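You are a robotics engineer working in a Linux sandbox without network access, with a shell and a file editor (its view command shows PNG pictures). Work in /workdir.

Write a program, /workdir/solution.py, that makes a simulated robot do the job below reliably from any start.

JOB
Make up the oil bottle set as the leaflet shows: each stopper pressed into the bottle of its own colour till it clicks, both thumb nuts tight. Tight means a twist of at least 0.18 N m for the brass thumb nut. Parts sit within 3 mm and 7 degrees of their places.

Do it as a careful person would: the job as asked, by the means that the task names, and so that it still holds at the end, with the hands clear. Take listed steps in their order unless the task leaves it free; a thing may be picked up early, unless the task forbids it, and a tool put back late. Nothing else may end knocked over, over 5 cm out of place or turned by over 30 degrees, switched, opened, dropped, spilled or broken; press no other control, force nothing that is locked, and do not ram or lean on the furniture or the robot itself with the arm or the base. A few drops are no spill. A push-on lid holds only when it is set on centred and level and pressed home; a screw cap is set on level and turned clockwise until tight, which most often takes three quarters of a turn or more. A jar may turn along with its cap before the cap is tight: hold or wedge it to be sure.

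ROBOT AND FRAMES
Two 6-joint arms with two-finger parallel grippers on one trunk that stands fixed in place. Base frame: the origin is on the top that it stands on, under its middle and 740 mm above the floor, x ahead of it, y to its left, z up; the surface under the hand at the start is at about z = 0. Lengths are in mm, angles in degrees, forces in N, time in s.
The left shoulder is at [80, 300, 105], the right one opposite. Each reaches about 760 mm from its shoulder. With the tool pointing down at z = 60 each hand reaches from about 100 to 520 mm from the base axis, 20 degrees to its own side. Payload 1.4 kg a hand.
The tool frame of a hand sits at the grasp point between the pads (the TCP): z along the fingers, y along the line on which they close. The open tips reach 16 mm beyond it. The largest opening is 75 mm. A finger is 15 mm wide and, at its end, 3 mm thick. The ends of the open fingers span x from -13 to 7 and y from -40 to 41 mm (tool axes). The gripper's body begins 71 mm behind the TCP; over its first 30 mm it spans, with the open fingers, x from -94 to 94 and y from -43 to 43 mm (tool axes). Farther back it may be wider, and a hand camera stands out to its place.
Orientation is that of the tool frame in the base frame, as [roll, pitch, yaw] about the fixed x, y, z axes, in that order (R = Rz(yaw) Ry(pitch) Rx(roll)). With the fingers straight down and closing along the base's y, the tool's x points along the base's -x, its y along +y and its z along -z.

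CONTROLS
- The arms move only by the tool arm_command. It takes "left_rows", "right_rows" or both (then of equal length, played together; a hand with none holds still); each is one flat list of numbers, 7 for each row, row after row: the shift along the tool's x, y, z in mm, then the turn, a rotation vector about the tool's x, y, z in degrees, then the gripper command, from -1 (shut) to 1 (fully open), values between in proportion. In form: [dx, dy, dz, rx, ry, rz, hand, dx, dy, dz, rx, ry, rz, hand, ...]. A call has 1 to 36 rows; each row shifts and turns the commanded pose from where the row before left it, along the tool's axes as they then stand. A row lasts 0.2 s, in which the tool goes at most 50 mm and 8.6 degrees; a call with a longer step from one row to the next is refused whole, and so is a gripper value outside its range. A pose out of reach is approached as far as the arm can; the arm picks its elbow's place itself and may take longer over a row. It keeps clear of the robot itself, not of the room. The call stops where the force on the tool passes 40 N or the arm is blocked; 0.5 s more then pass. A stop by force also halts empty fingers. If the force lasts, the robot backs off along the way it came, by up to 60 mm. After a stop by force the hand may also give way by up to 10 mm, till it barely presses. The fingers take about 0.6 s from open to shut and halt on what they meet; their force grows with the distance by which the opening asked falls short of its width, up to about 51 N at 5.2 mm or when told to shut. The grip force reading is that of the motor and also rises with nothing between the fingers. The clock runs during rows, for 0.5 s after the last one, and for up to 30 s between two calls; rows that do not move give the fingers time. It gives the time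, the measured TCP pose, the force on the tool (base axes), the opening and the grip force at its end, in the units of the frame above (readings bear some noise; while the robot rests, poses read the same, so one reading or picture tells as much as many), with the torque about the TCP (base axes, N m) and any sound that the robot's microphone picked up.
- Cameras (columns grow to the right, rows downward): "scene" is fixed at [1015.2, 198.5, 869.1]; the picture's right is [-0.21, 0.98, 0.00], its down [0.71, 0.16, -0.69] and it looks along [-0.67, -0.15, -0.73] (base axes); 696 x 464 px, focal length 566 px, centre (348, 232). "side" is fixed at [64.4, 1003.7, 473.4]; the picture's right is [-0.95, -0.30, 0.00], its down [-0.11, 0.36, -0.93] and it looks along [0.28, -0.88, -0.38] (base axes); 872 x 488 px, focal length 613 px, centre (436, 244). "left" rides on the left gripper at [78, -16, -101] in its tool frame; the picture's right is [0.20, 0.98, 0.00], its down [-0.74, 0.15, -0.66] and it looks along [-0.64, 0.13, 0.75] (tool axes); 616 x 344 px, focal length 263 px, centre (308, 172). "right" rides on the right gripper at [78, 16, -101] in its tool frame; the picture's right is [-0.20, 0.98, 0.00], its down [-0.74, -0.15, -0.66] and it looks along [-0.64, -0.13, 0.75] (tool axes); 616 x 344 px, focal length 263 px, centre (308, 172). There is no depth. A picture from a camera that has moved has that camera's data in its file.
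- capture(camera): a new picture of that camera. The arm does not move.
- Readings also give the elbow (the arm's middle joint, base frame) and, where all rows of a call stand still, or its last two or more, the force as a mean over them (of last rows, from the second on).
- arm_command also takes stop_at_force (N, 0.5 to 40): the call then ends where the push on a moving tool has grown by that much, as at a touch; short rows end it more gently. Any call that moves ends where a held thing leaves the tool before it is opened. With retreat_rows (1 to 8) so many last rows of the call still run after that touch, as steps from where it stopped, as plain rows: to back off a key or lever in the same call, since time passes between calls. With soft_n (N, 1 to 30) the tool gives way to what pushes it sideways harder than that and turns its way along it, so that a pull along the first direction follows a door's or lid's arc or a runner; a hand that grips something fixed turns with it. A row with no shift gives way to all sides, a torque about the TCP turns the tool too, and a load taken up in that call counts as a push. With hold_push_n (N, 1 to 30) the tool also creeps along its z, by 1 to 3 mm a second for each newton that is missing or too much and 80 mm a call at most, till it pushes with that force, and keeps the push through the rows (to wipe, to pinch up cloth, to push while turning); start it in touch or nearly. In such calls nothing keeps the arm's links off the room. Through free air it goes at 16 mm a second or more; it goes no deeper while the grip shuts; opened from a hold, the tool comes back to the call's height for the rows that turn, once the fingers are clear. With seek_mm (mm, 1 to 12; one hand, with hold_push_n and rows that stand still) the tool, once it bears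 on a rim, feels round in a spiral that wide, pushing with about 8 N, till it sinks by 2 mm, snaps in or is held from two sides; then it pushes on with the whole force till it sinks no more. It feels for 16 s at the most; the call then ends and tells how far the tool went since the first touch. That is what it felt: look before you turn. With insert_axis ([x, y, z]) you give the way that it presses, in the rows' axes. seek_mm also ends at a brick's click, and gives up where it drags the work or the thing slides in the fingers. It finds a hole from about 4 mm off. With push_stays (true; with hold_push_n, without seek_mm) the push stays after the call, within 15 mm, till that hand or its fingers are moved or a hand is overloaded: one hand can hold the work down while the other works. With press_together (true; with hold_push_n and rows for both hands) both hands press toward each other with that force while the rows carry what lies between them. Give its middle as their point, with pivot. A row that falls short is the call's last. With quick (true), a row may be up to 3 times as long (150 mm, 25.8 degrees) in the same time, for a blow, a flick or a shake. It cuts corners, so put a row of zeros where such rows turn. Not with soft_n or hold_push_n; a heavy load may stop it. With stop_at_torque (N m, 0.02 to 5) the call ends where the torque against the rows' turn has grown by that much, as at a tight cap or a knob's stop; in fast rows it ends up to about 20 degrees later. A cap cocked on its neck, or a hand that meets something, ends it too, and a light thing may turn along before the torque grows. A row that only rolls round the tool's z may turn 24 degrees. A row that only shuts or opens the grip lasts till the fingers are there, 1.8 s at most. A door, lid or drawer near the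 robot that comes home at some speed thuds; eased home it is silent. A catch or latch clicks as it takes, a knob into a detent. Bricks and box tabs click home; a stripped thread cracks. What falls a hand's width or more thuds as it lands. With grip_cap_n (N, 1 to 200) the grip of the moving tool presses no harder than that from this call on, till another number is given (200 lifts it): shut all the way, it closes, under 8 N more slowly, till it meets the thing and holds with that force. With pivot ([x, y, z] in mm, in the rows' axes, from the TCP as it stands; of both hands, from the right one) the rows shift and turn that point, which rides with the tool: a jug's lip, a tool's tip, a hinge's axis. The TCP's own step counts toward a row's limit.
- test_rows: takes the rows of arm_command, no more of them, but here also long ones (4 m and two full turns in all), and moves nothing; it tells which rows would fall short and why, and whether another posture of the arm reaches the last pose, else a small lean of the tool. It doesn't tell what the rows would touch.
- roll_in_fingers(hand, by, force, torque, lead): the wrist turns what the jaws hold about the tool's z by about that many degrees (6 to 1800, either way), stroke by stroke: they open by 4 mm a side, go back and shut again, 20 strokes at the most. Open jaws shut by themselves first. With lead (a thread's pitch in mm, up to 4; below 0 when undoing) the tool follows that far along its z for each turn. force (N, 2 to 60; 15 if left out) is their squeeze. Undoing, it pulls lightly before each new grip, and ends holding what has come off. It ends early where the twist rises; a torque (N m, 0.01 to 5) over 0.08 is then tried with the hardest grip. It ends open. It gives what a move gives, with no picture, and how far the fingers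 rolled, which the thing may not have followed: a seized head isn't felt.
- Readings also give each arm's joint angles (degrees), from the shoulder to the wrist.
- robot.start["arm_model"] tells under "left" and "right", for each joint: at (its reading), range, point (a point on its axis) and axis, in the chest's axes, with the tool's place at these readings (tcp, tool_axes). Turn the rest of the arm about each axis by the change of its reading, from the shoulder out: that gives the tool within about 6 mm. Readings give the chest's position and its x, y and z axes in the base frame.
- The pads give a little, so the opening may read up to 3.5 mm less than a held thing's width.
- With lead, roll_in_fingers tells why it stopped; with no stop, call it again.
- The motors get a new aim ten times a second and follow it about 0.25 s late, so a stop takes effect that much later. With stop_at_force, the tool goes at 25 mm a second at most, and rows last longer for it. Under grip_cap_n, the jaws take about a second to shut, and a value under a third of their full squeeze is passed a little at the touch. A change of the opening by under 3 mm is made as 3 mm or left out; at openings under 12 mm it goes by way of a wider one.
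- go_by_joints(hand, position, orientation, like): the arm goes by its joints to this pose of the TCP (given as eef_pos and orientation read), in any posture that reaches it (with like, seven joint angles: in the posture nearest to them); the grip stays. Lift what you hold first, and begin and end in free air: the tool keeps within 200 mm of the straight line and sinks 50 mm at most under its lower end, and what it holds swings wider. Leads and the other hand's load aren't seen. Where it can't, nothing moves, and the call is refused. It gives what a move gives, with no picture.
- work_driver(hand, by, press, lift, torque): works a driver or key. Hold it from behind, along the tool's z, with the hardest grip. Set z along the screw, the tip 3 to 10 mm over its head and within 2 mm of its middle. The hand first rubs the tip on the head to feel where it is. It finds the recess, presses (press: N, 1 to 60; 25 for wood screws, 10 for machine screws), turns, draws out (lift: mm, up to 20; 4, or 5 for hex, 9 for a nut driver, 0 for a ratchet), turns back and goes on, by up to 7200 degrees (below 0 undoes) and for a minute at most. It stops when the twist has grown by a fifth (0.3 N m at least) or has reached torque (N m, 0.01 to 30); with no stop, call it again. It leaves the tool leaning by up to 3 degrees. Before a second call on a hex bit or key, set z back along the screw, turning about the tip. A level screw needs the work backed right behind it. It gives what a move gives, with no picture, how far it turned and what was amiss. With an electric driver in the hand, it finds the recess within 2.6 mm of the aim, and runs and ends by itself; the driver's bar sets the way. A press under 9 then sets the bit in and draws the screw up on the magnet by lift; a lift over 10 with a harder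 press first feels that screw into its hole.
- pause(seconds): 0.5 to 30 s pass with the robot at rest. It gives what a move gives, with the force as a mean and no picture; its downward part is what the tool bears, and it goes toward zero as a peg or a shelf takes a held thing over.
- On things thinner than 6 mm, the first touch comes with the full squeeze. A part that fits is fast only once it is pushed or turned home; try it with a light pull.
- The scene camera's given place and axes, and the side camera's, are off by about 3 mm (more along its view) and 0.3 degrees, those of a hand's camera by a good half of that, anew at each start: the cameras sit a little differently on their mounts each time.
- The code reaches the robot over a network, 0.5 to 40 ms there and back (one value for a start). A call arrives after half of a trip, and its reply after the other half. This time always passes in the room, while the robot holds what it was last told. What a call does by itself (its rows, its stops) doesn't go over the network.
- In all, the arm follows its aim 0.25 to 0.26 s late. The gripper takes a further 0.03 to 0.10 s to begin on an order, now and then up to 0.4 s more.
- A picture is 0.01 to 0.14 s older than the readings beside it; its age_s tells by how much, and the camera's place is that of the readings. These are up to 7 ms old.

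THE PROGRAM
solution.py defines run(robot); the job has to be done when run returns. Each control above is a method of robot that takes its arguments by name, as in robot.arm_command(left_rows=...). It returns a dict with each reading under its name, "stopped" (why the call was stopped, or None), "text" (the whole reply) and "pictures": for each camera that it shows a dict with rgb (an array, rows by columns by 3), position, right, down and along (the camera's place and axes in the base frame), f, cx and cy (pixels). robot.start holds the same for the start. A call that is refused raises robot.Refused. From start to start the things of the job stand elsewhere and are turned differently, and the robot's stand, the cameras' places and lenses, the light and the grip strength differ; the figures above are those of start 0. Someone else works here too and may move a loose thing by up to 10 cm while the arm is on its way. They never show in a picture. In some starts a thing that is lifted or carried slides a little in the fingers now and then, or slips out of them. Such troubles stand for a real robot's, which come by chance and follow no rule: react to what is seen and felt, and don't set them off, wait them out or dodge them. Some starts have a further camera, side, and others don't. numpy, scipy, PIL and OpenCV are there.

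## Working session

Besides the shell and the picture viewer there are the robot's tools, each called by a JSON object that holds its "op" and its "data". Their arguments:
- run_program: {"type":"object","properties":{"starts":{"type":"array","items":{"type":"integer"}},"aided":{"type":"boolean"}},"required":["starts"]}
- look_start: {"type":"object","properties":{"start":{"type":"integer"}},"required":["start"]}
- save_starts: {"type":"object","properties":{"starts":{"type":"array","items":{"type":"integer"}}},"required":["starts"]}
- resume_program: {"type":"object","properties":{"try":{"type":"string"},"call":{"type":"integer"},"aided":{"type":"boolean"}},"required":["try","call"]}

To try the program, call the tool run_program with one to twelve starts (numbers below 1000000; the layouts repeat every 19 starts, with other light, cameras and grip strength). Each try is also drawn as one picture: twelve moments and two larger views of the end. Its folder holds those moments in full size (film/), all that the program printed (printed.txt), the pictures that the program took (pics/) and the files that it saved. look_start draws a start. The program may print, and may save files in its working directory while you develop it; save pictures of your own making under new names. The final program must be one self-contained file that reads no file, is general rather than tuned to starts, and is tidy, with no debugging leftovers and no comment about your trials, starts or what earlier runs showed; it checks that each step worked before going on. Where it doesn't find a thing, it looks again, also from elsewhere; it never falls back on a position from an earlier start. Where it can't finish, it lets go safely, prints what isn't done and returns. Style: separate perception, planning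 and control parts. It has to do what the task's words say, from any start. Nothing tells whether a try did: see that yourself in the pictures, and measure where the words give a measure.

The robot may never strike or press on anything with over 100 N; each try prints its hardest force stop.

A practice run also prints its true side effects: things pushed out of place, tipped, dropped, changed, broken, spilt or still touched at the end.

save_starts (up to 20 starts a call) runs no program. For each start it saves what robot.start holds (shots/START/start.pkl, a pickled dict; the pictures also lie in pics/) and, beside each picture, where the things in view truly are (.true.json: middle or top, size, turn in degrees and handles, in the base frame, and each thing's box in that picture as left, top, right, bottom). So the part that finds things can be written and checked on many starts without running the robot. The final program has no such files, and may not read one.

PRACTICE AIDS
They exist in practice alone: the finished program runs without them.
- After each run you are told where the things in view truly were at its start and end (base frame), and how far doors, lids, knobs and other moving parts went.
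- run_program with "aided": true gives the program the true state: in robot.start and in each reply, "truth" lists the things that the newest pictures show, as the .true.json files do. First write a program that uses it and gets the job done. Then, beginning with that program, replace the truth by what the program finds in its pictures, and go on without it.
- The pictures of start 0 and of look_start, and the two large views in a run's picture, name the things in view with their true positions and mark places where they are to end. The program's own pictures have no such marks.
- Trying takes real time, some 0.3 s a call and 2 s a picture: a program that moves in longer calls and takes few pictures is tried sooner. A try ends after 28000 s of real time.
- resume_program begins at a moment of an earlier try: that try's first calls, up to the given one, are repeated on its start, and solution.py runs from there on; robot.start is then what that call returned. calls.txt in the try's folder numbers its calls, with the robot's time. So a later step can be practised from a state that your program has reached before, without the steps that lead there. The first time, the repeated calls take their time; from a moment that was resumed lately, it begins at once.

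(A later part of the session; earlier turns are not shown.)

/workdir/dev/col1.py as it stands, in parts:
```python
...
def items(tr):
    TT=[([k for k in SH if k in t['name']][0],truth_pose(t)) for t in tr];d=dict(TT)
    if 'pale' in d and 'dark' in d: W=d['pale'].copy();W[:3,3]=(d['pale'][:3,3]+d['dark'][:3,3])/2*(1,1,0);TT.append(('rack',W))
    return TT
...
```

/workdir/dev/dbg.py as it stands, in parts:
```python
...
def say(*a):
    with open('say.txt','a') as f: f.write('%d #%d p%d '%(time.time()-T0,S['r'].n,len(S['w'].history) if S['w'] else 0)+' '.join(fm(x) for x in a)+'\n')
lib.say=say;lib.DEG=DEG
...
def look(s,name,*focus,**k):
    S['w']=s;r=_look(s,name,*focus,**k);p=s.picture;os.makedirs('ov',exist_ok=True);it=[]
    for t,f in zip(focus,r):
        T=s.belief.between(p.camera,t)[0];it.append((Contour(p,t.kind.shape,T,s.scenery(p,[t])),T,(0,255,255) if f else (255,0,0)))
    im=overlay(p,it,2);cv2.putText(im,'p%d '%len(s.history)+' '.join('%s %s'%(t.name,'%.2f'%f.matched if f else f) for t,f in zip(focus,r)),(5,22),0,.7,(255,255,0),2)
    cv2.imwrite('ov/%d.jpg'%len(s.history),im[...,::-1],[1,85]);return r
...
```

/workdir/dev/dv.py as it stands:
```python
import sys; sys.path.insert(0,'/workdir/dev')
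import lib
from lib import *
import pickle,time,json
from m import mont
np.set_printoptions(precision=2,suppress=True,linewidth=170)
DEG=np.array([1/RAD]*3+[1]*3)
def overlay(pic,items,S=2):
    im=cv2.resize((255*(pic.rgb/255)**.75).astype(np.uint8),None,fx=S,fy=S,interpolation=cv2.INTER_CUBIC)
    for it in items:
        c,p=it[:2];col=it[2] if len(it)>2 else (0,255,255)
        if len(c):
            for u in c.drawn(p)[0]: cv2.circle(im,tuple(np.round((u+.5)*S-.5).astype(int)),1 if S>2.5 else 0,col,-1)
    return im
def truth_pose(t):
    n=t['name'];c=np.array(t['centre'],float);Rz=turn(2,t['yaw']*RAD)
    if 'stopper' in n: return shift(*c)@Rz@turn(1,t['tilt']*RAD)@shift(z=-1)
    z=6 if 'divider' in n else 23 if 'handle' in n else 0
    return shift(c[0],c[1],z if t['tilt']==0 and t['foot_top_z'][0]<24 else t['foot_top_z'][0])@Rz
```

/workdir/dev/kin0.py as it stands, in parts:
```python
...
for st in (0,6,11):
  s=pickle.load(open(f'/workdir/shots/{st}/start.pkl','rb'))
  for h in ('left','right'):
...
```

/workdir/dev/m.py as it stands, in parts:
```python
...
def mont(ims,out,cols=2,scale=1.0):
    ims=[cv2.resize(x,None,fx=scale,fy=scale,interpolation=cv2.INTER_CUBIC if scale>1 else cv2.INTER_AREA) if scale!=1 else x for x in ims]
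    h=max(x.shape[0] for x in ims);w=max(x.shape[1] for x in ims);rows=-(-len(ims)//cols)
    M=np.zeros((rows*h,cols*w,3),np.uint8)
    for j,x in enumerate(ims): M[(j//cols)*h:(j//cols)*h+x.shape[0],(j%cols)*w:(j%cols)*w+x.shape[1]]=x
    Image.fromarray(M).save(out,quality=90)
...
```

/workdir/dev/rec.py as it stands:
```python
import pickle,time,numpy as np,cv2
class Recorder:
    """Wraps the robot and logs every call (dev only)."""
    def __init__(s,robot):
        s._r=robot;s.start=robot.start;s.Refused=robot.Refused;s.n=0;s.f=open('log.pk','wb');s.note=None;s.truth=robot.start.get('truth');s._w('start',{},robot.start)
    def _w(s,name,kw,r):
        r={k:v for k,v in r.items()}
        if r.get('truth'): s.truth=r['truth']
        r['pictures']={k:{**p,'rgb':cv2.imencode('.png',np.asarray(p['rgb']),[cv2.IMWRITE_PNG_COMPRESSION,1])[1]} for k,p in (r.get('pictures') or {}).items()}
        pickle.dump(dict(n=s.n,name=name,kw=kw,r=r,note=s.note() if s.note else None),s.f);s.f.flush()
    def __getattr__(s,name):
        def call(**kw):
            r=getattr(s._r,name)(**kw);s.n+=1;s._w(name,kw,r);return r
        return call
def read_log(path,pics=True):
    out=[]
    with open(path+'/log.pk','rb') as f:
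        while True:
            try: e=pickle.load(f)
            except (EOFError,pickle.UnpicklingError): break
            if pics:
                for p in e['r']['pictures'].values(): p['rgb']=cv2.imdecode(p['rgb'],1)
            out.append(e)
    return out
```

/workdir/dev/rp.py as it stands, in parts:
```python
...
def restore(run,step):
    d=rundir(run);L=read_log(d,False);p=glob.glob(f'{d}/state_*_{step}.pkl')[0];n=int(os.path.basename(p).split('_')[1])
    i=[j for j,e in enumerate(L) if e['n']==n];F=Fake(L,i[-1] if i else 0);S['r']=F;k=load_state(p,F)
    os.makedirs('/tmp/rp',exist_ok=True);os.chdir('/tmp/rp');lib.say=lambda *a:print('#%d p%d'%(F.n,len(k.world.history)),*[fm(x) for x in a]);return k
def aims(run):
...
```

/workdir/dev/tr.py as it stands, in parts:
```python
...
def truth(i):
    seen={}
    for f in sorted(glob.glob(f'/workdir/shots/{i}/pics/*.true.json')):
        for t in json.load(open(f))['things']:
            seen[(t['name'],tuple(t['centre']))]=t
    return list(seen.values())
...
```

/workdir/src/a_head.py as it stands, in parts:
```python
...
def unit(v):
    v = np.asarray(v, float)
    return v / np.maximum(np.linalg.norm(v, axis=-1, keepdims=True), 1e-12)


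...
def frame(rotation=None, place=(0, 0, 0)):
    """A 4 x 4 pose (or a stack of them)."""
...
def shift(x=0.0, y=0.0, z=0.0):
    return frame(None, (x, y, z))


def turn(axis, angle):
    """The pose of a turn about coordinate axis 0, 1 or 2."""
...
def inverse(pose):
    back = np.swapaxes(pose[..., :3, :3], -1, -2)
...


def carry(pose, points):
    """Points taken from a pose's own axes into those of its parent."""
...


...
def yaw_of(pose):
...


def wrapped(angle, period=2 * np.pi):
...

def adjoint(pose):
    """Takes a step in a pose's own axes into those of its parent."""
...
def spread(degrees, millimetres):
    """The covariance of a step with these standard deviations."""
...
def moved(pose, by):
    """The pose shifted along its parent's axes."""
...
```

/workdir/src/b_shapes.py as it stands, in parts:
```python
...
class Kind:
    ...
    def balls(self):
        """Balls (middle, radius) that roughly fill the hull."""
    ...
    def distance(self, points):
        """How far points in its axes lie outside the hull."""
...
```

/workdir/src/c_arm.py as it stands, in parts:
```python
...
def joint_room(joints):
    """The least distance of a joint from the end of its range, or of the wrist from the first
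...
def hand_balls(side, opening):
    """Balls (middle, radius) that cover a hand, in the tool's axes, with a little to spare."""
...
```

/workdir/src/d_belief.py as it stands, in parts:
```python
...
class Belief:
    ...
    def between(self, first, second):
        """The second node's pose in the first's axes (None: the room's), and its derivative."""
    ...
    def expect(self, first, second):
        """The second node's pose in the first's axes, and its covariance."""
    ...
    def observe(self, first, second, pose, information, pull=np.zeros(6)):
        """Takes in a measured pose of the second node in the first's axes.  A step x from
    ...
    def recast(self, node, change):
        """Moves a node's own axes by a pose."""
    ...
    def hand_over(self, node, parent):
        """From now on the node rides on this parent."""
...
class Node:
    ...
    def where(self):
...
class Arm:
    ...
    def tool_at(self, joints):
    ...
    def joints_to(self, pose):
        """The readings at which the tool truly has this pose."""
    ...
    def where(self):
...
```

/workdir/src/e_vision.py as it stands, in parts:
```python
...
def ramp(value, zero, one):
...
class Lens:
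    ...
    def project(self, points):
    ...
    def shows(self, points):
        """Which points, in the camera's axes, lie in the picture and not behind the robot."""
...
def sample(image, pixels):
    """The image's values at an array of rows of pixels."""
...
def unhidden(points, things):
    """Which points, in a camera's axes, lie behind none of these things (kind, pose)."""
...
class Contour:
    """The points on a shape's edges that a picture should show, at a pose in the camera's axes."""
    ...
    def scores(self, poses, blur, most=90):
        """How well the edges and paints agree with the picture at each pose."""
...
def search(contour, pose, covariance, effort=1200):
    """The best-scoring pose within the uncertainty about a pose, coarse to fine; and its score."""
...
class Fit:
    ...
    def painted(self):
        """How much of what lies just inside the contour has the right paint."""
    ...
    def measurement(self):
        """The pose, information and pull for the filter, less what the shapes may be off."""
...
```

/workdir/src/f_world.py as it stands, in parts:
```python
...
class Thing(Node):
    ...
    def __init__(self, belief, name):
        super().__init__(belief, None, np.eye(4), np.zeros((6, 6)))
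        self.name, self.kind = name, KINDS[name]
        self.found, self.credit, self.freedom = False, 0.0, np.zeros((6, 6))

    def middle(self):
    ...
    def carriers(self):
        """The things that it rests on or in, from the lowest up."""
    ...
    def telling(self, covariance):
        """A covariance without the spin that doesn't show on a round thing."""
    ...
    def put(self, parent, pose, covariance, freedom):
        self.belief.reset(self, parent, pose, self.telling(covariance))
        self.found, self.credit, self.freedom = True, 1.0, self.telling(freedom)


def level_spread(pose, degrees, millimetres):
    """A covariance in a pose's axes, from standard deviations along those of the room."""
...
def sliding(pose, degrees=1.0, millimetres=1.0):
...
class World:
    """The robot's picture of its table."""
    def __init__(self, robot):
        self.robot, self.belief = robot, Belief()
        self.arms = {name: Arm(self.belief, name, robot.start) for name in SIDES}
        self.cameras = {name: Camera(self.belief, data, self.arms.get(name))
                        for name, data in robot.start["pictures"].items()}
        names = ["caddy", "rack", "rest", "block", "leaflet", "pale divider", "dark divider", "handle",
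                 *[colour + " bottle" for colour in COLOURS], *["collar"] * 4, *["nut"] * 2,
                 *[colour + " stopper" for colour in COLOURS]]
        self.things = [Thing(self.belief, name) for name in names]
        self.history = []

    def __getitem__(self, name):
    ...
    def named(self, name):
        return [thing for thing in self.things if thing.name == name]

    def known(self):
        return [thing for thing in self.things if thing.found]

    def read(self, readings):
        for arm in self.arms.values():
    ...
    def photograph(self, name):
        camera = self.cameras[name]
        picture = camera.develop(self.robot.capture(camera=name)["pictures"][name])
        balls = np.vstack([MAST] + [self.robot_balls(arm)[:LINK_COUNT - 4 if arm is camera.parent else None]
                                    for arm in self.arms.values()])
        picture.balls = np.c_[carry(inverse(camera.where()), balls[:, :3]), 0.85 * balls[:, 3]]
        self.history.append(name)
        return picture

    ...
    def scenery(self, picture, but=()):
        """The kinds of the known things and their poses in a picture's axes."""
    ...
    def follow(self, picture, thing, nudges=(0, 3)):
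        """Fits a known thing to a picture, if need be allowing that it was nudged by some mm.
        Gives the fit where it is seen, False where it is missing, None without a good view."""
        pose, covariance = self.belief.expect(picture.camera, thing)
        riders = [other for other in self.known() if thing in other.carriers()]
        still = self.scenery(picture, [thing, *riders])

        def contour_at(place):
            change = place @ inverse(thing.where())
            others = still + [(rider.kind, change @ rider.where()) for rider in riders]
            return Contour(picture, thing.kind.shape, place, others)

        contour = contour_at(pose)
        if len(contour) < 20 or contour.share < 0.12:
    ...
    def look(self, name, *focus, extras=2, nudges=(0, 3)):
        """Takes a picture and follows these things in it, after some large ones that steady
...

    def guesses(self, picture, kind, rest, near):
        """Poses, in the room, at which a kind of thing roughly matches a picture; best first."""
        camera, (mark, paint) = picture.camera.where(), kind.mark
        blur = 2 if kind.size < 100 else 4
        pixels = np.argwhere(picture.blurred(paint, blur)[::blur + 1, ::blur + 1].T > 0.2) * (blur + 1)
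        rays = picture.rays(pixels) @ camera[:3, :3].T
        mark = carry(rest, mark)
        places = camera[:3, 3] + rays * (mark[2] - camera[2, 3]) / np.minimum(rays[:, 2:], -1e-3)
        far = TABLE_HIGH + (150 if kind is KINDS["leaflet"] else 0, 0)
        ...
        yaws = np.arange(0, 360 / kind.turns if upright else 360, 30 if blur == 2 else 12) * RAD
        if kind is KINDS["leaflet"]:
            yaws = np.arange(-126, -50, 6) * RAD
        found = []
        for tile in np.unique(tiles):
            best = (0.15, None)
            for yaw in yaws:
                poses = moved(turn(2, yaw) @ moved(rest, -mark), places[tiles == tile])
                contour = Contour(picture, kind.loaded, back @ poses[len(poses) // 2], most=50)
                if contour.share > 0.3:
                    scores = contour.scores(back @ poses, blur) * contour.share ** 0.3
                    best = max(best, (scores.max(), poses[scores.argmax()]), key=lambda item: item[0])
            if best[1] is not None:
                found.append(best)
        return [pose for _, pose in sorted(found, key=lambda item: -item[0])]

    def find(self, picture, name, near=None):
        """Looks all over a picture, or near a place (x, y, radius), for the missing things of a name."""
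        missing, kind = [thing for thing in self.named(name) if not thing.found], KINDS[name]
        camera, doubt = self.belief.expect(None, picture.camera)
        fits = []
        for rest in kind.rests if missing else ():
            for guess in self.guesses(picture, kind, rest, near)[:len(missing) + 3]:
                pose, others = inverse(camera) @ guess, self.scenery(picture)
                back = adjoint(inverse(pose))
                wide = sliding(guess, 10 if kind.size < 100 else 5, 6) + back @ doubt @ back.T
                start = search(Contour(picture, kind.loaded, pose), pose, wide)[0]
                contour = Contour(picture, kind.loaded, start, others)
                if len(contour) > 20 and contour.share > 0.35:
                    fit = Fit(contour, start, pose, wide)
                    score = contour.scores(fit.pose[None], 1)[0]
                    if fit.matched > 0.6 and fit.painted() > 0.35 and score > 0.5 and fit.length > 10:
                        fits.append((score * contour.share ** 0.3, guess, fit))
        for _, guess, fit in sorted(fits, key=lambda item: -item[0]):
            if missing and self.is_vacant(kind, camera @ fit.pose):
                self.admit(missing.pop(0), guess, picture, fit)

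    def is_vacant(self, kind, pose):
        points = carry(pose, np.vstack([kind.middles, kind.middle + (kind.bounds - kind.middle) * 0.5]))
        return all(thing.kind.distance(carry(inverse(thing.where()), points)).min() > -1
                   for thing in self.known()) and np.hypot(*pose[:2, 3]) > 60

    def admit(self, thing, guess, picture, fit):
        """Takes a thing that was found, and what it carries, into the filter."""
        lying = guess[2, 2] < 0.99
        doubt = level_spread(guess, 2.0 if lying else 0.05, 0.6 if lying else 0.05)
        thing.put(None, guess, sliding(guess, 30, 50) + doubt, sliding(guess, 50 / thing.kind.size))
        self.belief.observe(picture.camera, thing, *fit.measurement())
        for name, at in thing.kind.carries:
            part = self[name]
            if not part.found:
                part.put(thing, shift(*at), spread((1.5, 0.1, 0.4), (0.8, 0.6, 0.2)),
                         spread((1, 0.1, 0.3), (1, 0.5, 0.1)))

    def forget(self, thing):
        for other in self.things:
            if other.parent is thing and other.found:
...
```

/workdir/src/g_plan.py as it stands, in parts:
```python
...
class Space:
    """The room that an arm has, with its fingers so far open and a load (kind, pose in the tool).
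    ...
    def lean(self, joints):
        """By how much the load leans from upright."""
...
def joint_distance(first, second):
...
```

View /workdir/v/a.png

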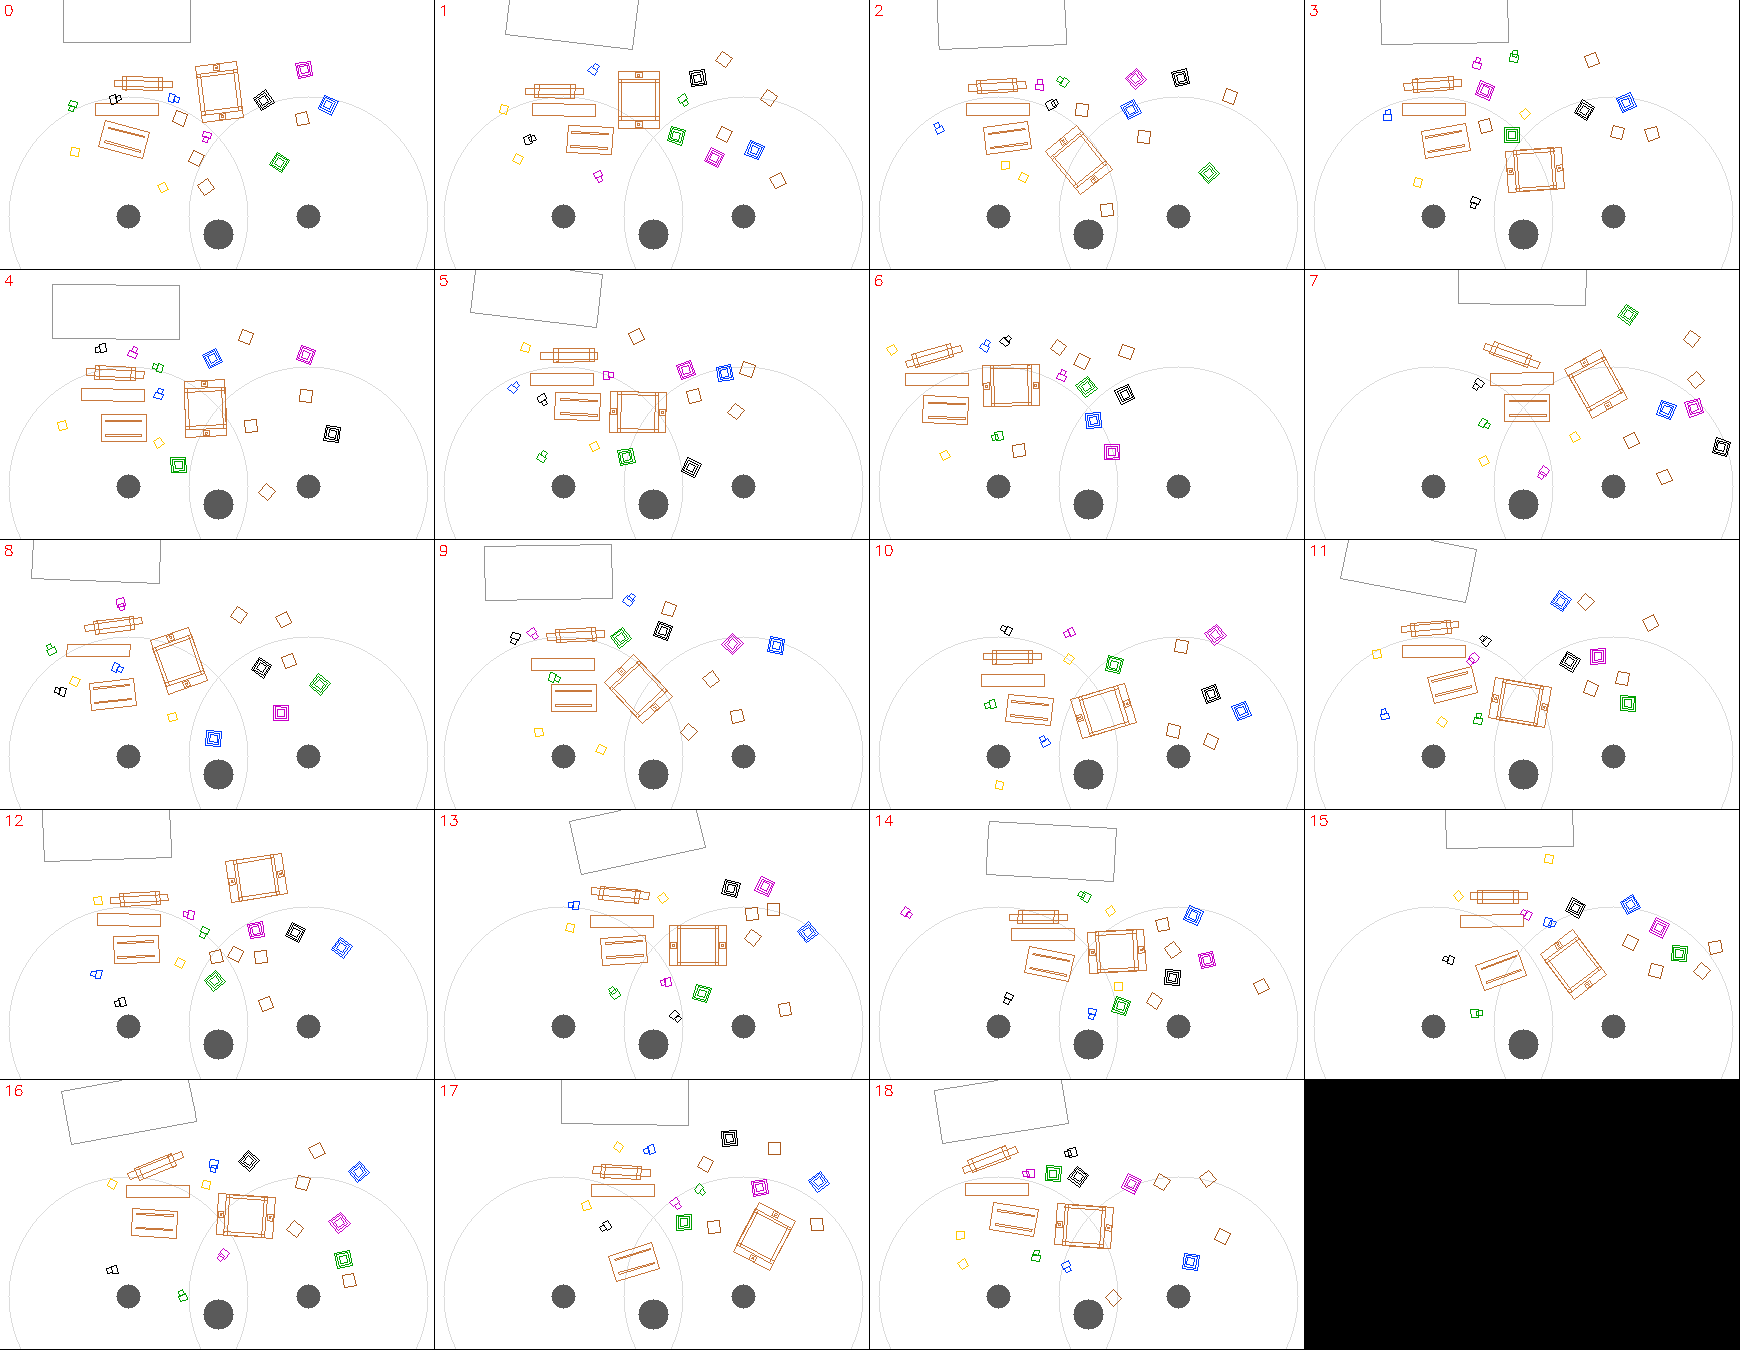

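```bash
cd /workdir; cat > src/g_quest.py <<'EOF'
# ======================================================================
# Planning: grasps and seats
# ======================================================================
POINTING_DOWN = frame(np.diag([-1.0, 1.0, -1.0]))


class Grasps:
    """The ways to hold a kind of thing.

    Each is a point of the thing that lies so deep between the pads, a spin about its z, and a
    tilt about the line on which the fingers close (above zero lifts the camera's side)."""

    def __init__(self, kind, width, spare, lift, depth, points, spins, tilts, cost):
        self.kind, self.width, self.lift = kind, width, lift
        self.opening, self.narrow = width + 2 * spare, width + 7
        tools, costs = [], []
        body = hand_balls(1, self.opening)
        for point, spin, tilt in itertools.product(points, spins, tilts):
            tool = (shift(*point) @ turn(2, spin * RAD) @ POINTING_DOWN @ turn(1, tilt * RAD)
                    @ shift(1, 0, -depth))
            if (kind.distance(carry(tool, body[:, :3])) - body[:, 3]).min() > min(spare - 1, 4):
                tools.append(tool)
                costs.append(cost(point, tilt))
        self.tools, self.costs = np.array(tools), np.array(costs)
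        self.turns = turn(2, np.arange(kind.turns) * 2 * np.pi / kind.turns)

    def level_turns(self, pose):
        """The turns about the thing's own z that leave it looking the same, the fingers level."""
        if pose[2, 2] > 0.9 or self.kind.turns < 24:
            return self.turns
        return turn(2, np.arctan2(pose[2, 1], pose[2, 0]) + np.array([0, np.pi]))


@functools.cache
def grasps_of(name):
    kind, sort = KINDS[name], name.split()[-1]
    tilts = range(-50, 31, 5)

    def upright(point, tilt):
        return (tilt / 35) ** 2 + (min(tilt + 15, 0) / 16) ** 2

    if sort == "divider":
        points = [(x, 0, 50) for x in (-48, -44, -40, -36, -20, 20, 36, 40, 44, 48)]
        return Grasps(kind, 2 * kind.halves[0, 1], 8, 26, 6, points, [0], tilts[2:],
                      lambda point, tilt: (tilt / 30) ** 2 + (point[0] / 35) ** 2)
    if sort == "bottle":
        return Grasps(kind, 23.6, 8, 34, 2, [(0, 0, 114)], range(0, 90, 15), tilts[::2], upright)
    if sort == "collar":
        return Grasps(kind, 39.8, 6, 24, 8, [(0, 0, 7.5)], [0], tilts, upright)
    if sort == "nut":
        return Grasps(kind, 25, 7, 24, 7, [(0, 0, 10.5)], [0], tilts,
                      lambda point, tilt: (tilt / 50) ** 2)
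    if sort == "handle":
        points = [(x, 0, 7) for x in (-30, 0, 30)]
        return Grasps(kind, 22, 7, 24, 7, points, [0], range(-50, 41, 5),
                      lambda point, tilt: (tilt / 50) ** 2 + (point[0] / 40) ** 2)
    if sort == "stopper":
        return Grasps(kind, 26.2, 7, 30, 6, [(0, 0, 8)], [0], range(-90, 91, 5),
                      lambda point, tilt: ((tilt + 20) / 50) ** 2)
    points = [(x, y, 34) for x in (-45, -24, 24, 45) for y in (-62.5, 62.5)]
    return Grasps(kind, 11, 8, 34, 2, points, [0], tilts,
                  lambda point, tilt: (tilt / 40) ** 2 + (point[0] / 30) ** 2)


def stand_costs(space, tools, lift, least=1):
    """How awkward it is to bring the tool straight down to these poses from so high above."""
    heights = np.linspace(0, lift, int(lift / 22) + 2).reshape((-1,) + (1,) * (tools.ndim - 1))
    joints = space.arm.joints_to(moved(tools, heights * UP))
    room, clearance = joint_room(joints).min(0), np.full(tools.shape[:-2], -99.0)
    reached = room > (0.9 + 0.3 * least) * RAD
    clearance[reached] = space.clearance(joints[:, reached]).min(0)
    costs = 12 * np.exp(-clearance.clip(-9) / 5) + 12 * np.exp(-room.clip(0) / (2.5 * RAD))
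    return np.where(clearance > least, costs, np.inf)


class Seat:
    """Where a thing of some name belongs: a pose in its support's axes, or on the table.

    gates: the heights over that pose at which it has to find its way into something.
    play: how far it may be off sideways there.
    early: how far above that pose the fingers have to let it go."""

    def __init__(self, name, support, pose, gates=(), play=3.0, early=0):
        self.name, self.support, self.pose = name, support, pose
        self.gates, self.play, self.early = gates, play, early
        self.lift = max(gates, default=20) + 5
        self.holder, self.fast = None, False

    def place(self, layout=None):
        """The seated thing's pose in the room."""
        if self.support is None:
            return self.pose
        return (layout[self.support] if layout else self.support.where()) @ self.pose

    def lowest(self, layout=None):
        return moved(self.place(layout), self.early * UP)


CELLS = {"black": (29.5, 30), "green": (-29.5, 30), "blue": (29.5, -30), "white": (-29.5, -30)}


def seats_of(world):
    """The seats in the order of the leaflet; the caddy's label faces along its -y."""
    caddy, bottles = world["caddy"], [world[colour + " bottle"] for colour in COLOURS]
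    return [Seat("pale divider", caddy, shift(z=9), [36], 0.4, 14),
            Seat("dark divider", caddy, shift(z=9) @ turn(2, np.pi / 2), [56, 36, 28], 0.6),
            *[Seat(colour + " bottle", caddy, shift(*CELLS[colour], 9), [56, 36], 1.5)
              for colour in COLOURS],
            *[Seat("collar", bottle, shift(z=94.5), [33.5], 1.2, 4) for bottle in bottles],
            *[Seat(colour + " stopper", bottle, shift(z=128), [16], 1.2)
              for colour, bottle in zip(COLOURS, bottles)],
            Seat("handle", caddy, shift(z=184.2), [25], 0.8),
            *[Seat("nut", caddy, shift(x, 0, 196.2), [13], 0.4) for x in STUDS]]


# ======================================================================
# Planning: which arm takes what where
# ======================================================================
Move = collections.namedtuple("Move", "cost arm thing hold opening seat")
NO_MOVE = Move(np.inf, None, None, None, None, None)
DETOUR = 9.0


def cheapest(moves):
    return min(moves, key=lambda move: move.cost, default=NO_MOVE)


def is_loose(thing):
    """Whether a thing is one of the parts that may stand anywhere on the table."""
    return thing.name.split()[-1] in ("bottle", "collar", "nut", "stopper")


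class Planner:
    """Plans on a layout: the things' poses, as they are or as they might be."""

    def __init__(self, world, layout=None, reserved=()):
        self.world, self.arms, self.reserved = world, list(world.arms.values()), list(reserved)
        self.layout = layout or {thing: thing.where() for thing in world.things if thing.met}

    def after(self, thing, pose):
        return Planner(self.world, {**self.layout, thing: pose}, self.reserved)

    def obstacles(self, but=None):
        return [(thing.kind, pose) for thing, pose in self.layout.items()
                if thing is not but and but not in thing.carriers()]

    def space(self, arm, opening, but=None, company=False):
        """An arm's room among all things but one, the other arm being parked; in company, with
        that thing in the hand and the other arm where it is."""
        load = (but.kind, but.pose) if company and but else None
        return Space(self.world, arm, self.obstacles(but), opening, load, company)

    def stands(self, arm, thing, pose, lift, opening, usable=slice(None), least=1):
        """For each way to hold a thing at a pose: the least cost, and the tool in its axes."""
        grasps = grasps_of(thing.name)
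        holds = grasps.level_turns(pose)[None] @ grasps.tools[:, None]
        costs = np.full(holds.shape[:2], np.inf)
        costs[usable] = stand_costs(self.space(arm, opening, thing), pose @ holds[usable], lift, least)
        return costs.min(1), holds[np.arange(len(holds)), costs.argmin(1)]

    def picks(self, arm, thing):
        """The costs, holds and openings for picking a thing up; narrow fingers in a tight place."""
        grasps, pose = grasps_of(thing.name), self.layout[thing]
        costs, holds = self.stands(arm, thing, pose, grasps.lift, grasps.opening)
        tight, others = self.stands(arm, thing, pose, grasps.lift, grasps.narrow, costs > 8, -1.5)
        narrow = tight + 4 < costs
        return (np.where(narrow, tight + 4, costs) + grasps.costs + 3 * thing.fumbles[arm],
                np.where(narrow[:, None, None], others, holds),
                np.where(narrow, grasps.narrow, grasps.opening))

    def settings(self, arm, thing, seat, usable=slice(None)):
        """The cost of seating a thing, for each way to hold it."""
        return self.stands(arm, thing, seat.lowest(self.layout), seat.lift - seat.early,
                           grasps_of(thing.name).narrow, usable)[0]

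    def direct(self, thing, seat, picks=None):
        """The best move by which one arm takes a thing to a seat."""
        moves = []
        for arm in self.arms:
            costs, holds, openings = picks[arm] if picks else self.picks(arm, thing)
            costs = costs + self.settings(arm, thing, seat, np.isfinite(costs))
            best = costs.argmin()
            moves.append(Move(costs[best], arm, thing, holds[best], openings[best], seat))
        return cheapest(moves)

    def spots(self, thing, centre, count):
        """Free seats on the table for a thing, well apart, those near a place first."""
        places = np.mgrid[130:481:20, -440:441:20, 12:13].reshape(3, -1).T
        room = np.min([kind.distance(carry(inverse(pose), places))
                       for kind, pose in self.obstacles(thing) + self.reserved], 0)
        room -= np.linalg.norm(thing.kind.bounds[:, :2], axis=1).max()
        feet = cdist(places[:, :2], [(60, 300), (60, -300), (-60, 0)]).min(1)
        costs = np.linalg.norm(places[:, :2] - centre, axis=1) / 60 + 14 * np.exp(-room / 22)
        costs[(room < 12) | (feet < 190)] = np.inf
        rest = thing.kind.rests[0]
        turns = 12 if rest[2, 2] < 0.9 else {24: 1, 4: 3}.get(thing.kind.turns, 6)
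        yaws = np.arange(turns) / turns * 2 * np.pi / (thing.kind.turns if turns < 12 else 1)
        seats = []
        while len(seats) < count and np.isfinite(costs.min()):
            place = places[costs.argmin()]
            costs += 4 * ramp(np.linalg.norm(places - place, axis=1), 110, 0) + 9 * (places == place).all(1)
            seats += [Seat(thing.name, None, shift(*place[:2]) @ turn(2, yaw) @ rest) for yaw in yaws]
        return seats

    def onward(self, thing, seat):
        """A function that tells the cost of taking a thing from a spot to its seat."""
        grasps = grasps_of(thing.name)
        ends = {arm: self.settings(arm, thing, seat) + grasps.costs for arm in self.arms}

        def cost(spot):
            return min((end + self.stands(arm, thing, spot.pose, grasps.lift, grasps.opening,
                                          np.isfinite(end))[0]).min() for arm, end in ends.items())
        return cost

    def relay(self, thing, seat, centre=(300, 0)):
        """The best move that sets a thing on the table where it is easier to take to its seat."""
        picks, best = {arm: self.picks(arm, thing) for arm in self.arms}, NO_MOVE
        if not any(np.isfinite(costs.min()) for costs, _, _ in picks.values()):
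            return best
        onward = self.onward(thing, seat) if seat else lambda spot: 0
        spots = self.spots(thing, centre, 150 if "stopper" in thing.name else 24)
        for k, spot in enumerate(spots):
            later = onward(spot) + DETOUR + 3 * k / len(spots)
            if later < best.cost:
                move = self.direct(thing, spot, picks)
                best = cheapest([best, move._replace(cost=move.cost + later)])
        return best

    def next_move(self, things, seat):
        best = cheapest([self.direct(thing, seat) for thing in things])
        if best.cost > DETOUR + 5:
            best = cheapest([best] + [self.relay(thing, seat) for thing in things])
        return best

    def setting(self, arm, thing, seat, least=-3):
        """The cost of seating a thing as it is held, and the best turn about its own z."""
        grasps, lowest = grasps_of(thing.name), seat.lowest()
        turns = grasps.turns
        if lowest[2, 2] < 0.9:
            turns = grasps.level_turns(lowest) @ turn(2, np.pi / 2 - yaw_of(
                inverse(thing.pose) @ turn(2, np.pi / 2)))
        costs = stand_costs(self.space(arm, grasps.narrow, thing), lowest @ turns @ inverse(thing.pose),
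                            seat.lift - seat.early, least)
        return costs.min(), turns[costs.argmin()]

    def resting_place(self, arm, thing, seat=None):
        """A spot on the table for a held thing, from where it can go on to its seat; or None."""
        onward = self.onward(thing, seat) if seat else lambda spot: 0
        spots = self.spots(thing, (300, 60 * arm.side), 100 if "stopper" in thing.name else 24)
        costs = np.array([self.setting(arm, thing, spot, 1)[0] for spot in spots])
        costs = [cost + min(onward(spot), 50) if np.isfinite(cost) else cost
                 for cost, spot in zip(costs, spots)]
        return spots[np.argmin(costs)] if np.isfinite(min(costs, default=np.inf)) else None

    def outlook(self, seats, reach, limit=np.inf):
        """How awkward it will be to fill these seats.  reach: each arm's costs of picking
        up each thing."""
        planner, total, spare = self, 0.0, list(reach)
        for seat in seats:
            things = [thing for thing in spare if thing.name == seat.name]
            if things and total < limit:
                thing, grasps = things[0], grasps_of(seat.name)
                spare.remove(thing)
                relayed = grasps.costs + DETOUR + (0 if is_loose(thing) else np.inf)
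                if "stopper" in seat.name:
                    relayed[np.abs(grasps.tools[:, 2, 2]) > np.cos(40 * RAD)] = np.inf
                total += min(60, *[(planner.settings(arm, thing, seat) + np.minimum(costs, relayed)).min()
                                   for arm, costs in reach[thing].items()])
                planner = planner.after(thing, seat.place(planner.layout))
        return total

    def in_the_way(self, pose, margin):
        """The things that would be closer than a margin to the caddy at this pose."""
        ground = carry(pose, np.mgrid[-94:95:23.5, -68:69:17, 6:7].reshape(3, -1).T)
        return [thing for thing, place in self.layout.items() if thing.name != "caddy"
                and thing.kind.distance(carry(inverse(place), ground)).min() < margin]

    def caddy_stands(self, count):
        """Poses for the caddy that promise to suit both arms, and what has to make way there."""
        x, y, yaw = np.mgrid[210:421:20, -200:181:20, 0:180:10].reshape(3, -1)
        costs = 0
        for arm in self.arms:
            askew = np.abs(wrapped(yaw - np.arctan2(y - 300 * arm.side, x - 60) / RAD, 180))
            far = np.hypot(x - 60, y - 300 * arm.side)
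            costs += np.minimum((np.maximum(far - 340, 0) / 35) ** 2 + (np.minimum(far - 270, 0) / 25) ** 2
                                + ((askew - 45) / 14) ** 2, 16)
        backs = inverse(frame(None, np.c_[x, y, 0 * x]) @ turn(2, yaw * RAD))
        for thing, pose in self.layout.items():
            if thing.name not in ("caddy", "leaflet") and not thing.carriers():
                points = carry(backs, carry(pose, thing.kind.balls[:, :3]))[..., :2]
                gap = np.linalg.norm(np.maximum(np.abs(points) - (94, 68), 0), axis=-1)
                gap = (gap - thing.kind.balls[:, 3]).min(1)
                costs += ramp(gap, 45, 15) * 4 if is_loose(thing) else ramp(gap, 60, 15) * 4 + 99 * (gap < 15)
        for _ in range(count):
            best = costs.argmin()
            costs += 5 * ramp(np.hypot(np.hypot(x - x[best], y - y[best]),
                                       3 * wrapped(yaw - yaw[best], 180)), 90, 0)
            pose = inverse(backs[best])
            yield pose, self.in_the_way(pose, 16)

    def better_stand(self, seats):
        """A seat on the table to which the caddy should be moved first; None if it stands well."""
        caddy = self.world["caddy"]
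        parts = [thing for thing in self.layout if thing.name in [seat.name for seat in seats]]
        alone = Planner(self.world, {thing: pose for thing, pose in self.layout.items()
                                     if thing is not caddy})
        reach = {thing: {arm: alone.picks(arm, thing)[0] for arm in self.arms} for thing in parts}
        best, least = None, self.outlook(seats, reach) - DETOUR
        picks = {arm: self.picks(arm, caddy) for arm in self.arms}
        for pose, blockers in self.caddy_stands(14):
            cleared = Planner(self.world, {**self.layout, **{thing: shift(z=-999) for thing in blockers}})
            moves = [cleared.direct(caddy, Seat("caddy", None, pose), picks)]
            total = moves[0].cost + DETOUR * len(blockers)
            if total < least and all(is_loose(thing) for thing in blockers):
                if np.cos(yaw_of(pose) - yaw_of(self.layout[caddy])) < 0:
                    pose = pose @ turn(2, np.pi)
                total += cleared.after(caddy, pose).outlook(seats, reach, least - total)
                if total < least:
                    best, least = Seat("caddy", None, pose), total
        return best

    def viewpoint(self, arm, points, near, distance, opening=75, held=None, lowest=0):
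        """Joint angles not far from `near` at which the hand's camera sees these points well."""
        random = np.random.default_rng(self.world.pictures_taken)
        joints = near + random.normal(size=(6000, 6)) / JOINT_WEIGHTS * random.uniform(0, 0.5, (6000, 1))
        joints = joints[joint_room(joints) > 2 * RAD]
        camera, tools = self.world.cameras[arm.name], arm.tool_at(joints)
        backs = inverse(tools @ camera.pose)
        seen = carry(backs, points.mean(0))
        costs = (2 * joint_distance(joints, near) + 9 * (tools[:, 2, 3] < lowest)
                 + 2 * np.abs(np.log(np.linalg.norm(seen, axis=1) / distance))
                 + 3 * np.linalg.norm((unit(seen) - unit((0, -0.1, 1))) * (0.6, 1, 1), axis=1))
        space = self.space(arm, opening, held)
        if held:
            space = Space(self.world, arm, self.obstacles(held), opening, (held.kind, held.pose), False)
        if space.most_lean:
            costs += 9 * (space.lean(joints) > space.most_lean - 3 * RAD)
        best = np.argsort(costs)[:250]
        best = best[space.clearance(joints[best]) > 32][:25]
        lens = camera.lens(opening)
        others = [thing for thing, pose in self.layout.items()
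                  if np.median(thing.kind.distance(carry(inverse(pose), points))) > 2]
        for k in best:
            shown = carry(backs[k], points)
            things = [(thing.kind, inverse(camera.pose) @ held.pose if thing is held
                       else backs[k] @ self.layout[thing]) for thing in others]
            costs[k] += 6 * (1 - np.mean(lens.shows(shown) & unhidden(shown, things)))
        return joints[best[costs[best].argmin()]] if len(best) else None
EOF
python3 - <<'EOF'
p='/workdir/src/f_world.py';s=open(p).read()
s=s.replace('''        self.found, self.credit, self.freedom = False, 0.0, np.zeros((6, 6))
''','''        self.found, self.met, self.credit = False, False, 0.0
        self.freedom, self.fumbles = np.zeros((6, 6)), collections.Counter()
''')
s=s.replace('''        self.found, self.credit, self.freedom = True, 1.0, self.telling(freedom)''','''        self.found = self.met = True
        self.credit, self.freedom = 1.0, self.telling(freedom)''')
s=s.replace('''        self.history = []
''','''        self.pictures_taken, self.picture, self.blanks = 0, None, []
        self.coverage = np.zeros(len(GROUND))
''')
s=s.replace("        self.history.append(name)\n","        self.pictures_taken += 1\n")
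s=s.replace('''        return [thing for thing in self.things if thing.found]
''','''        return [thing for thing in self.things
                if thing.found and all(carrier.found for carrier in thing.carriers())]

    def riders(self, thing):
        return [other for other in self.things if other.found and thing in other.carriers()]
''')
s=s.replace("        riders = [other for other in self.known() if thing in other.carriers()]\n","        riders = self.riders(thing)\n")
s=s.replace('''MAST =''','''GROUND = np.mgrid[-60:681:20, -680:681:20, 8:9].reshape(3, -1).T
MAST =''')
s=s.replace("def guesses(self, picture, kind, rest, near):","def guesses(self, picture, kind, shape, rest, near):")
s=s.replace("contour = Contour(picture, kind.loaded, back @ poses","contour = Contour(picture, shape, back @ poses")
a=s.index('    def find(')
s=s[:a]+'''    def find(self, picture, name, near=None):
        """Looks over a picture, or near a place (x, y, radius), for the missing things of a name."""
        missing, kind = [thing for thing in self.named(name) if not thing.found], KINDS[name]
        if not missing:
            return
        camera, doubt = self.belief.expect(None, picture.camera)
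        shape, fits = kind.shape if missing[0].met else kind.loaded, []
        riders = [(rider.kind, inverse(missing[0].where()) @ rider.where())
                  for rider in self.riders(missing[0])]
        for rest in kind.rests:
            for guess in self.guesses(picture, kind, shape, rest, near)[:len(missing) + 3]:
                pose = inverse(camera) @ guess
                back = adjoint(inverse(pose))
                wide = sliding(guess, 10 if kind.size < 100 else 5, 6) + back @ doubt @ back.T
                start = search(Contour(picture, shape, pose), pose, wide)[0]
                others = self.scenery(picture) + [(rider, start @ place) for rider, place in riders]
                contour = Contour(picture, shape, start, others)
                if len(contour) > 20 and contour.share > (0.2 if riders else 0.35):
                    fit = Fit(contour, start, pose, wide)
                    score = contour.scores(fit.pose[None], 1)[0]
                    if fit.matched > 0.6 and fit.painted() > 0.35 and score > 0.5 and fit.length > 10:
                        fits.append((score * contour.share ** 0.3, guess, fit))
        for _, guess, fit in sorted(fits, key=lambda item: -item[0]):
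            place = camera @ fit.pose
            refuted = fit.pose[2, 3] > 400 and any(
                blank == name and np.linalg.norm(place[:2, 3] - at[:2]) < 18 for blank, at in self.blanks)
            if missing and not refuted and self.is_vacant(kind, place):
                missing.sort(key=lambda thing: np.linalg.norm(thing.middle() - place[:3, 3]))
                self.admit(missing.pop(0), guess, picture, fit)

    def is_vacant(self, kind, pose):
        points = carry(pose, np.vstack([kind.middles, (kind.bounds + kind.middle) / 2]))
        return all(thing.kind.distance(carry(inverse(thing.where()), points)).min() > -1
                   for thing in self.known()) and np.hypot(*pose[:2, 3]) > 60

    def admit(self, thing, guess, picture, fit):
        """Takes a thing that was found, and what it carries, into the filter."""
        lying, before, met = guess[2, 2] < 0.99, thing.where(), thing.met
        doubt = level_spread(guess, 2.0 if lying else 0.05, 0.6 if lying else 0.05)
        thing.put(None, guess, sliding(guess, 30, 50) + doubt, sliding(guess, 50 / thing.kind.size))
        self.belief.observe(picture.camera, thing, *fit.measurement())
        if met and thing.kind.turns == 2 and dot(before[:3, 0], thing.pose[:3, 0]) < 0:
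            self.belief.recast(thing, turn(2, np.pi))
        for name, at in () if met else thing.kind.carries:
            self[name].put(thing, shift(*at), spread((1.5, 0.1, 0.4), (0.8, 0.6, 0.2)),
                           spread((1, 0.1, 0.3), (1, 0.5, 0.1)))

    def lose(self, thing):
        """Notes that a thing isn't where it was taken to be; it stays an obstacle there."""
        self.belief.hand_over(thing, None)
        thing.found = False
        self.coverage *= ramp(np.linalg.norm(GROUND - thing.middle(), axis=1), 120, 400)

    def recheck(self, picture, thing, fit):
        """Looks afresh for a thing on the table that a near picture doesn't show as expected."""
        if fit is None or thing.parent is not None or fit and fit.matched > 0.75:
            return bool(fit)
        thing.found = False
        self.find(picture, thing.name, (*thing.middle()[:2], 25 if fit else 140))
        if not thing.found and not fit:
            self.blanks.append((thing.name, thing.where()[:3, 3]))
            self.lose(thing)
        thing.found |= bool(fit)
        return thing.found

    def inspect(self, name):
        """Takes a picture, checks all known things in it and looks for the missing ones."""
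        self.look(name, extras=3)
        picture = self.picture
        for thing in self.known():
            fit = self.follow(picture, thing, (0, 3) if thing.kind.size < 150 else (0, 3, 12, 45))
            if fit:
                thing.credit = min(thing.credit + 1, 3)
            elif fit is False and thing.parent is None:
                thing.credit -= 1.2
                if thing.credit < 0:
                    self.lose(thing)
        for thing in {thing.name: thing for thing in self.things}.values():
            if thing.met or thing.name not in ("pale divider", "dark divider", "handle"):
                self.find(picture, thing.name)
        seen = carry(inverse(picture.camera.where()), GROUND)
        sharpness = np.minimum(picture.focal / np.linalg.norm(seen, axis=1), 1) ** 2
        self.coverage += sharpness * (picture.shows(seen) & unhidden(seen, self.scenery(picture)))
        return picture

    def unseen_place(self):
        """The middle of the part of the table where missing things most likely lie."""
        likely = np.exp(-((np.abs(GROUND[:, :2] - (340, 0)) / (330, 600)) ** 4).sum(1))
        for thing in self.things:
            if thing.met and not thing.found:
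                likely += 8 * np.exp(-(np.linalg.norm((GROUND - thing.middle())[:, :2], axis=1) / 90) ** 2)
        for thing in self.known():
            likely *= thing.kind.distance(carry(inverse(thing.where()), GROUND)) > 4
        likely *= np.exp(-4 * self.coverage) * (np.hypot(GROUND[:, 0], GROUND[:, 1]) > 60)
        nearness = np.exp(-(cdist(GROUND, GROUND) / 90) ** 2)
        weights = likely * nearness[(nearness @ likely).argmax()]
        return GROUND[np.argsort(-weights)[:14]]

    def label_votes(self, picture):
        """Above zero if the picture shows the caddy's label along its -y, below zero if along +y."""
        caddy, votes = self["caddy"], 0.0
        pose = self.belief.between(picture.camera, caddy)[0]
        others = self.scenery(picture, [caddy])
        for side in (-1, 1):
            redness = []
            for xs in ((-15, -9, -3, 3, 9, 15), (-46, -40, -34, 34, 40, 46)):
                points = carry(pose, [(x, 68.5 * side, z) for x in xs for z in LABEL_HEIGHTS])
                facing = dot(unit(points), pose[:3, 1] * side) < -0.2
                points = points[facing & picture.shows(points) & unhidden(points, others)]
                if len(points) > 5:
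                    tones = sample(picture.tones(), picture.project(points)[None])[0]
                    redness.append(np.median(tones[:, 1] + 0.5 * tones[:, 2]))
            if len(redness) == 2:
                say("label", picture.camera.parent, side, np.array(redness) * 10)
                votes -= side * np.clip((redness[0] - redness[1] - 0.2) / 0.15, -1, 1)
        return votes


LABEL_HEIGHTS = (23, 26, 29)
'''
open(p,'w').write(s)
p='/workdir/dev/dbg.py';s=open(p).read()
s=s.replace("len(S['w'].history)","S['w'].pictures_taken").replace("len(s.history)","s.pictures_taken");open(p,'w').write(s)
p='/workdir/dev/rp.py';s=open(p).read()
s=s.replace("len(k.world.history)","k.world.pictures_taken");open(p,'w').write(s)
EOF
cat > dev/lb1.py <<'EOF'
from dv import *
from rec import read_log
from det1 import Replay
from tr import truth
import glob
lib.say=lambda *a:print('  ',a[1] and a[1].name,*a[2:],end='')
ims=[]
for st in range(19):
    s=pickle.load(open(f'shots/{st}/start.pkl','rb'))
    class Rb:
        start=s
        def capture(self,camera): return s
    w=World(Rb());v=0;print(st,end=' ')
    for c in ('scene','side','left','right'):
        if c in w.cameras:
            p=w.photograph(c);w.picture=p
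            if not w['caddy'].found: w.find(p,'caddy')
            if w['caddy'].found and w.follow(p,w['caddy']):
                v+=w.label_votes(p);T=w.belief.between(p.camera,w['caddy'])[0]
                for side in (-1,1):
                    if dot(unit(T[:3,3]),T[:3,1]*side)<-.3 and c in('scene','side'):
                        g=np.stack(np.meshgrid(np.arange(-68,68,1.),[68.5*side],np.arange(50,0,-1.),indexing='ij'),-1)[:,0].transpose(1,0,2)
                        ims.append(sample(p.rgb,p.project(carry(T,g.reshape(-1,3))).reshape(50,136,2)).astype(np.uint8))
    ty=[t['yaw'] for t in truth(st) if 'caddy' in t['name']][0]
    print(' => %.1f'%v,'agree' if (v>0)==(np.cos(yaw_of(w['caddy'].where())-ty*RAD)>0) else 'DIS')
mont(ims,'v/a.png',6,2)
EOF
python3 dev/lb1.py
```

```text
0    None 1 [10.29 -0.47] => -1.0 agree
1    None 1 [8.34 0.26]   left 1 [6.49 0.14] => -2.0 agree
2    None -1 [10.35 -0.68]   None 1 [0.33 0.39] => 2.0 agree
3    None -1 [-0.97 -0.89] => -1.0 agree
4    None 1 [0.24 0.37] => 1.0 agree
5    None -1 [-0.38 -0.6 ] => -1.0 agree
6    None -1 [-0.8 -0.7]   left 1 [6.08 0.34] => -2.0 agree
7    None 1 [7.11 0.45]   None 1 [7.54 0.45] => -2.0 agree
8    None 1 [8.79 0.33]   None 1 [10.34  0.22]   left 1 [6.13 0.44] => -3.0 agree
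9  => 0.0 DIS
10    None -1 [-0.97 -1.21]   None 1 [4.12 0.5 ] => -2.0 agree
11  => 0.0 DIS
12    None 1 [0.44 0.44]   right 1 [0.49 0.46] => 2.0 agree
13    None -1 [-0.57 -0.92]   None 1 [5.77 0.27] => -2.0 agree
14    None -1 [-0.88 -0.91] => -1.0 agree
15    None -1 [ 0.57 -0.78] => -0.4 agree
16    None -1 [ 0.57 -0.22]   None 1 [6.09 0.23] => -1.8 agree
17    None -1 [-1.63 -1.92] => -1.0 agree
18    None -1 [-0.77 -0.82]   None 1 [5.7  0.31] => -2.0 agree
```

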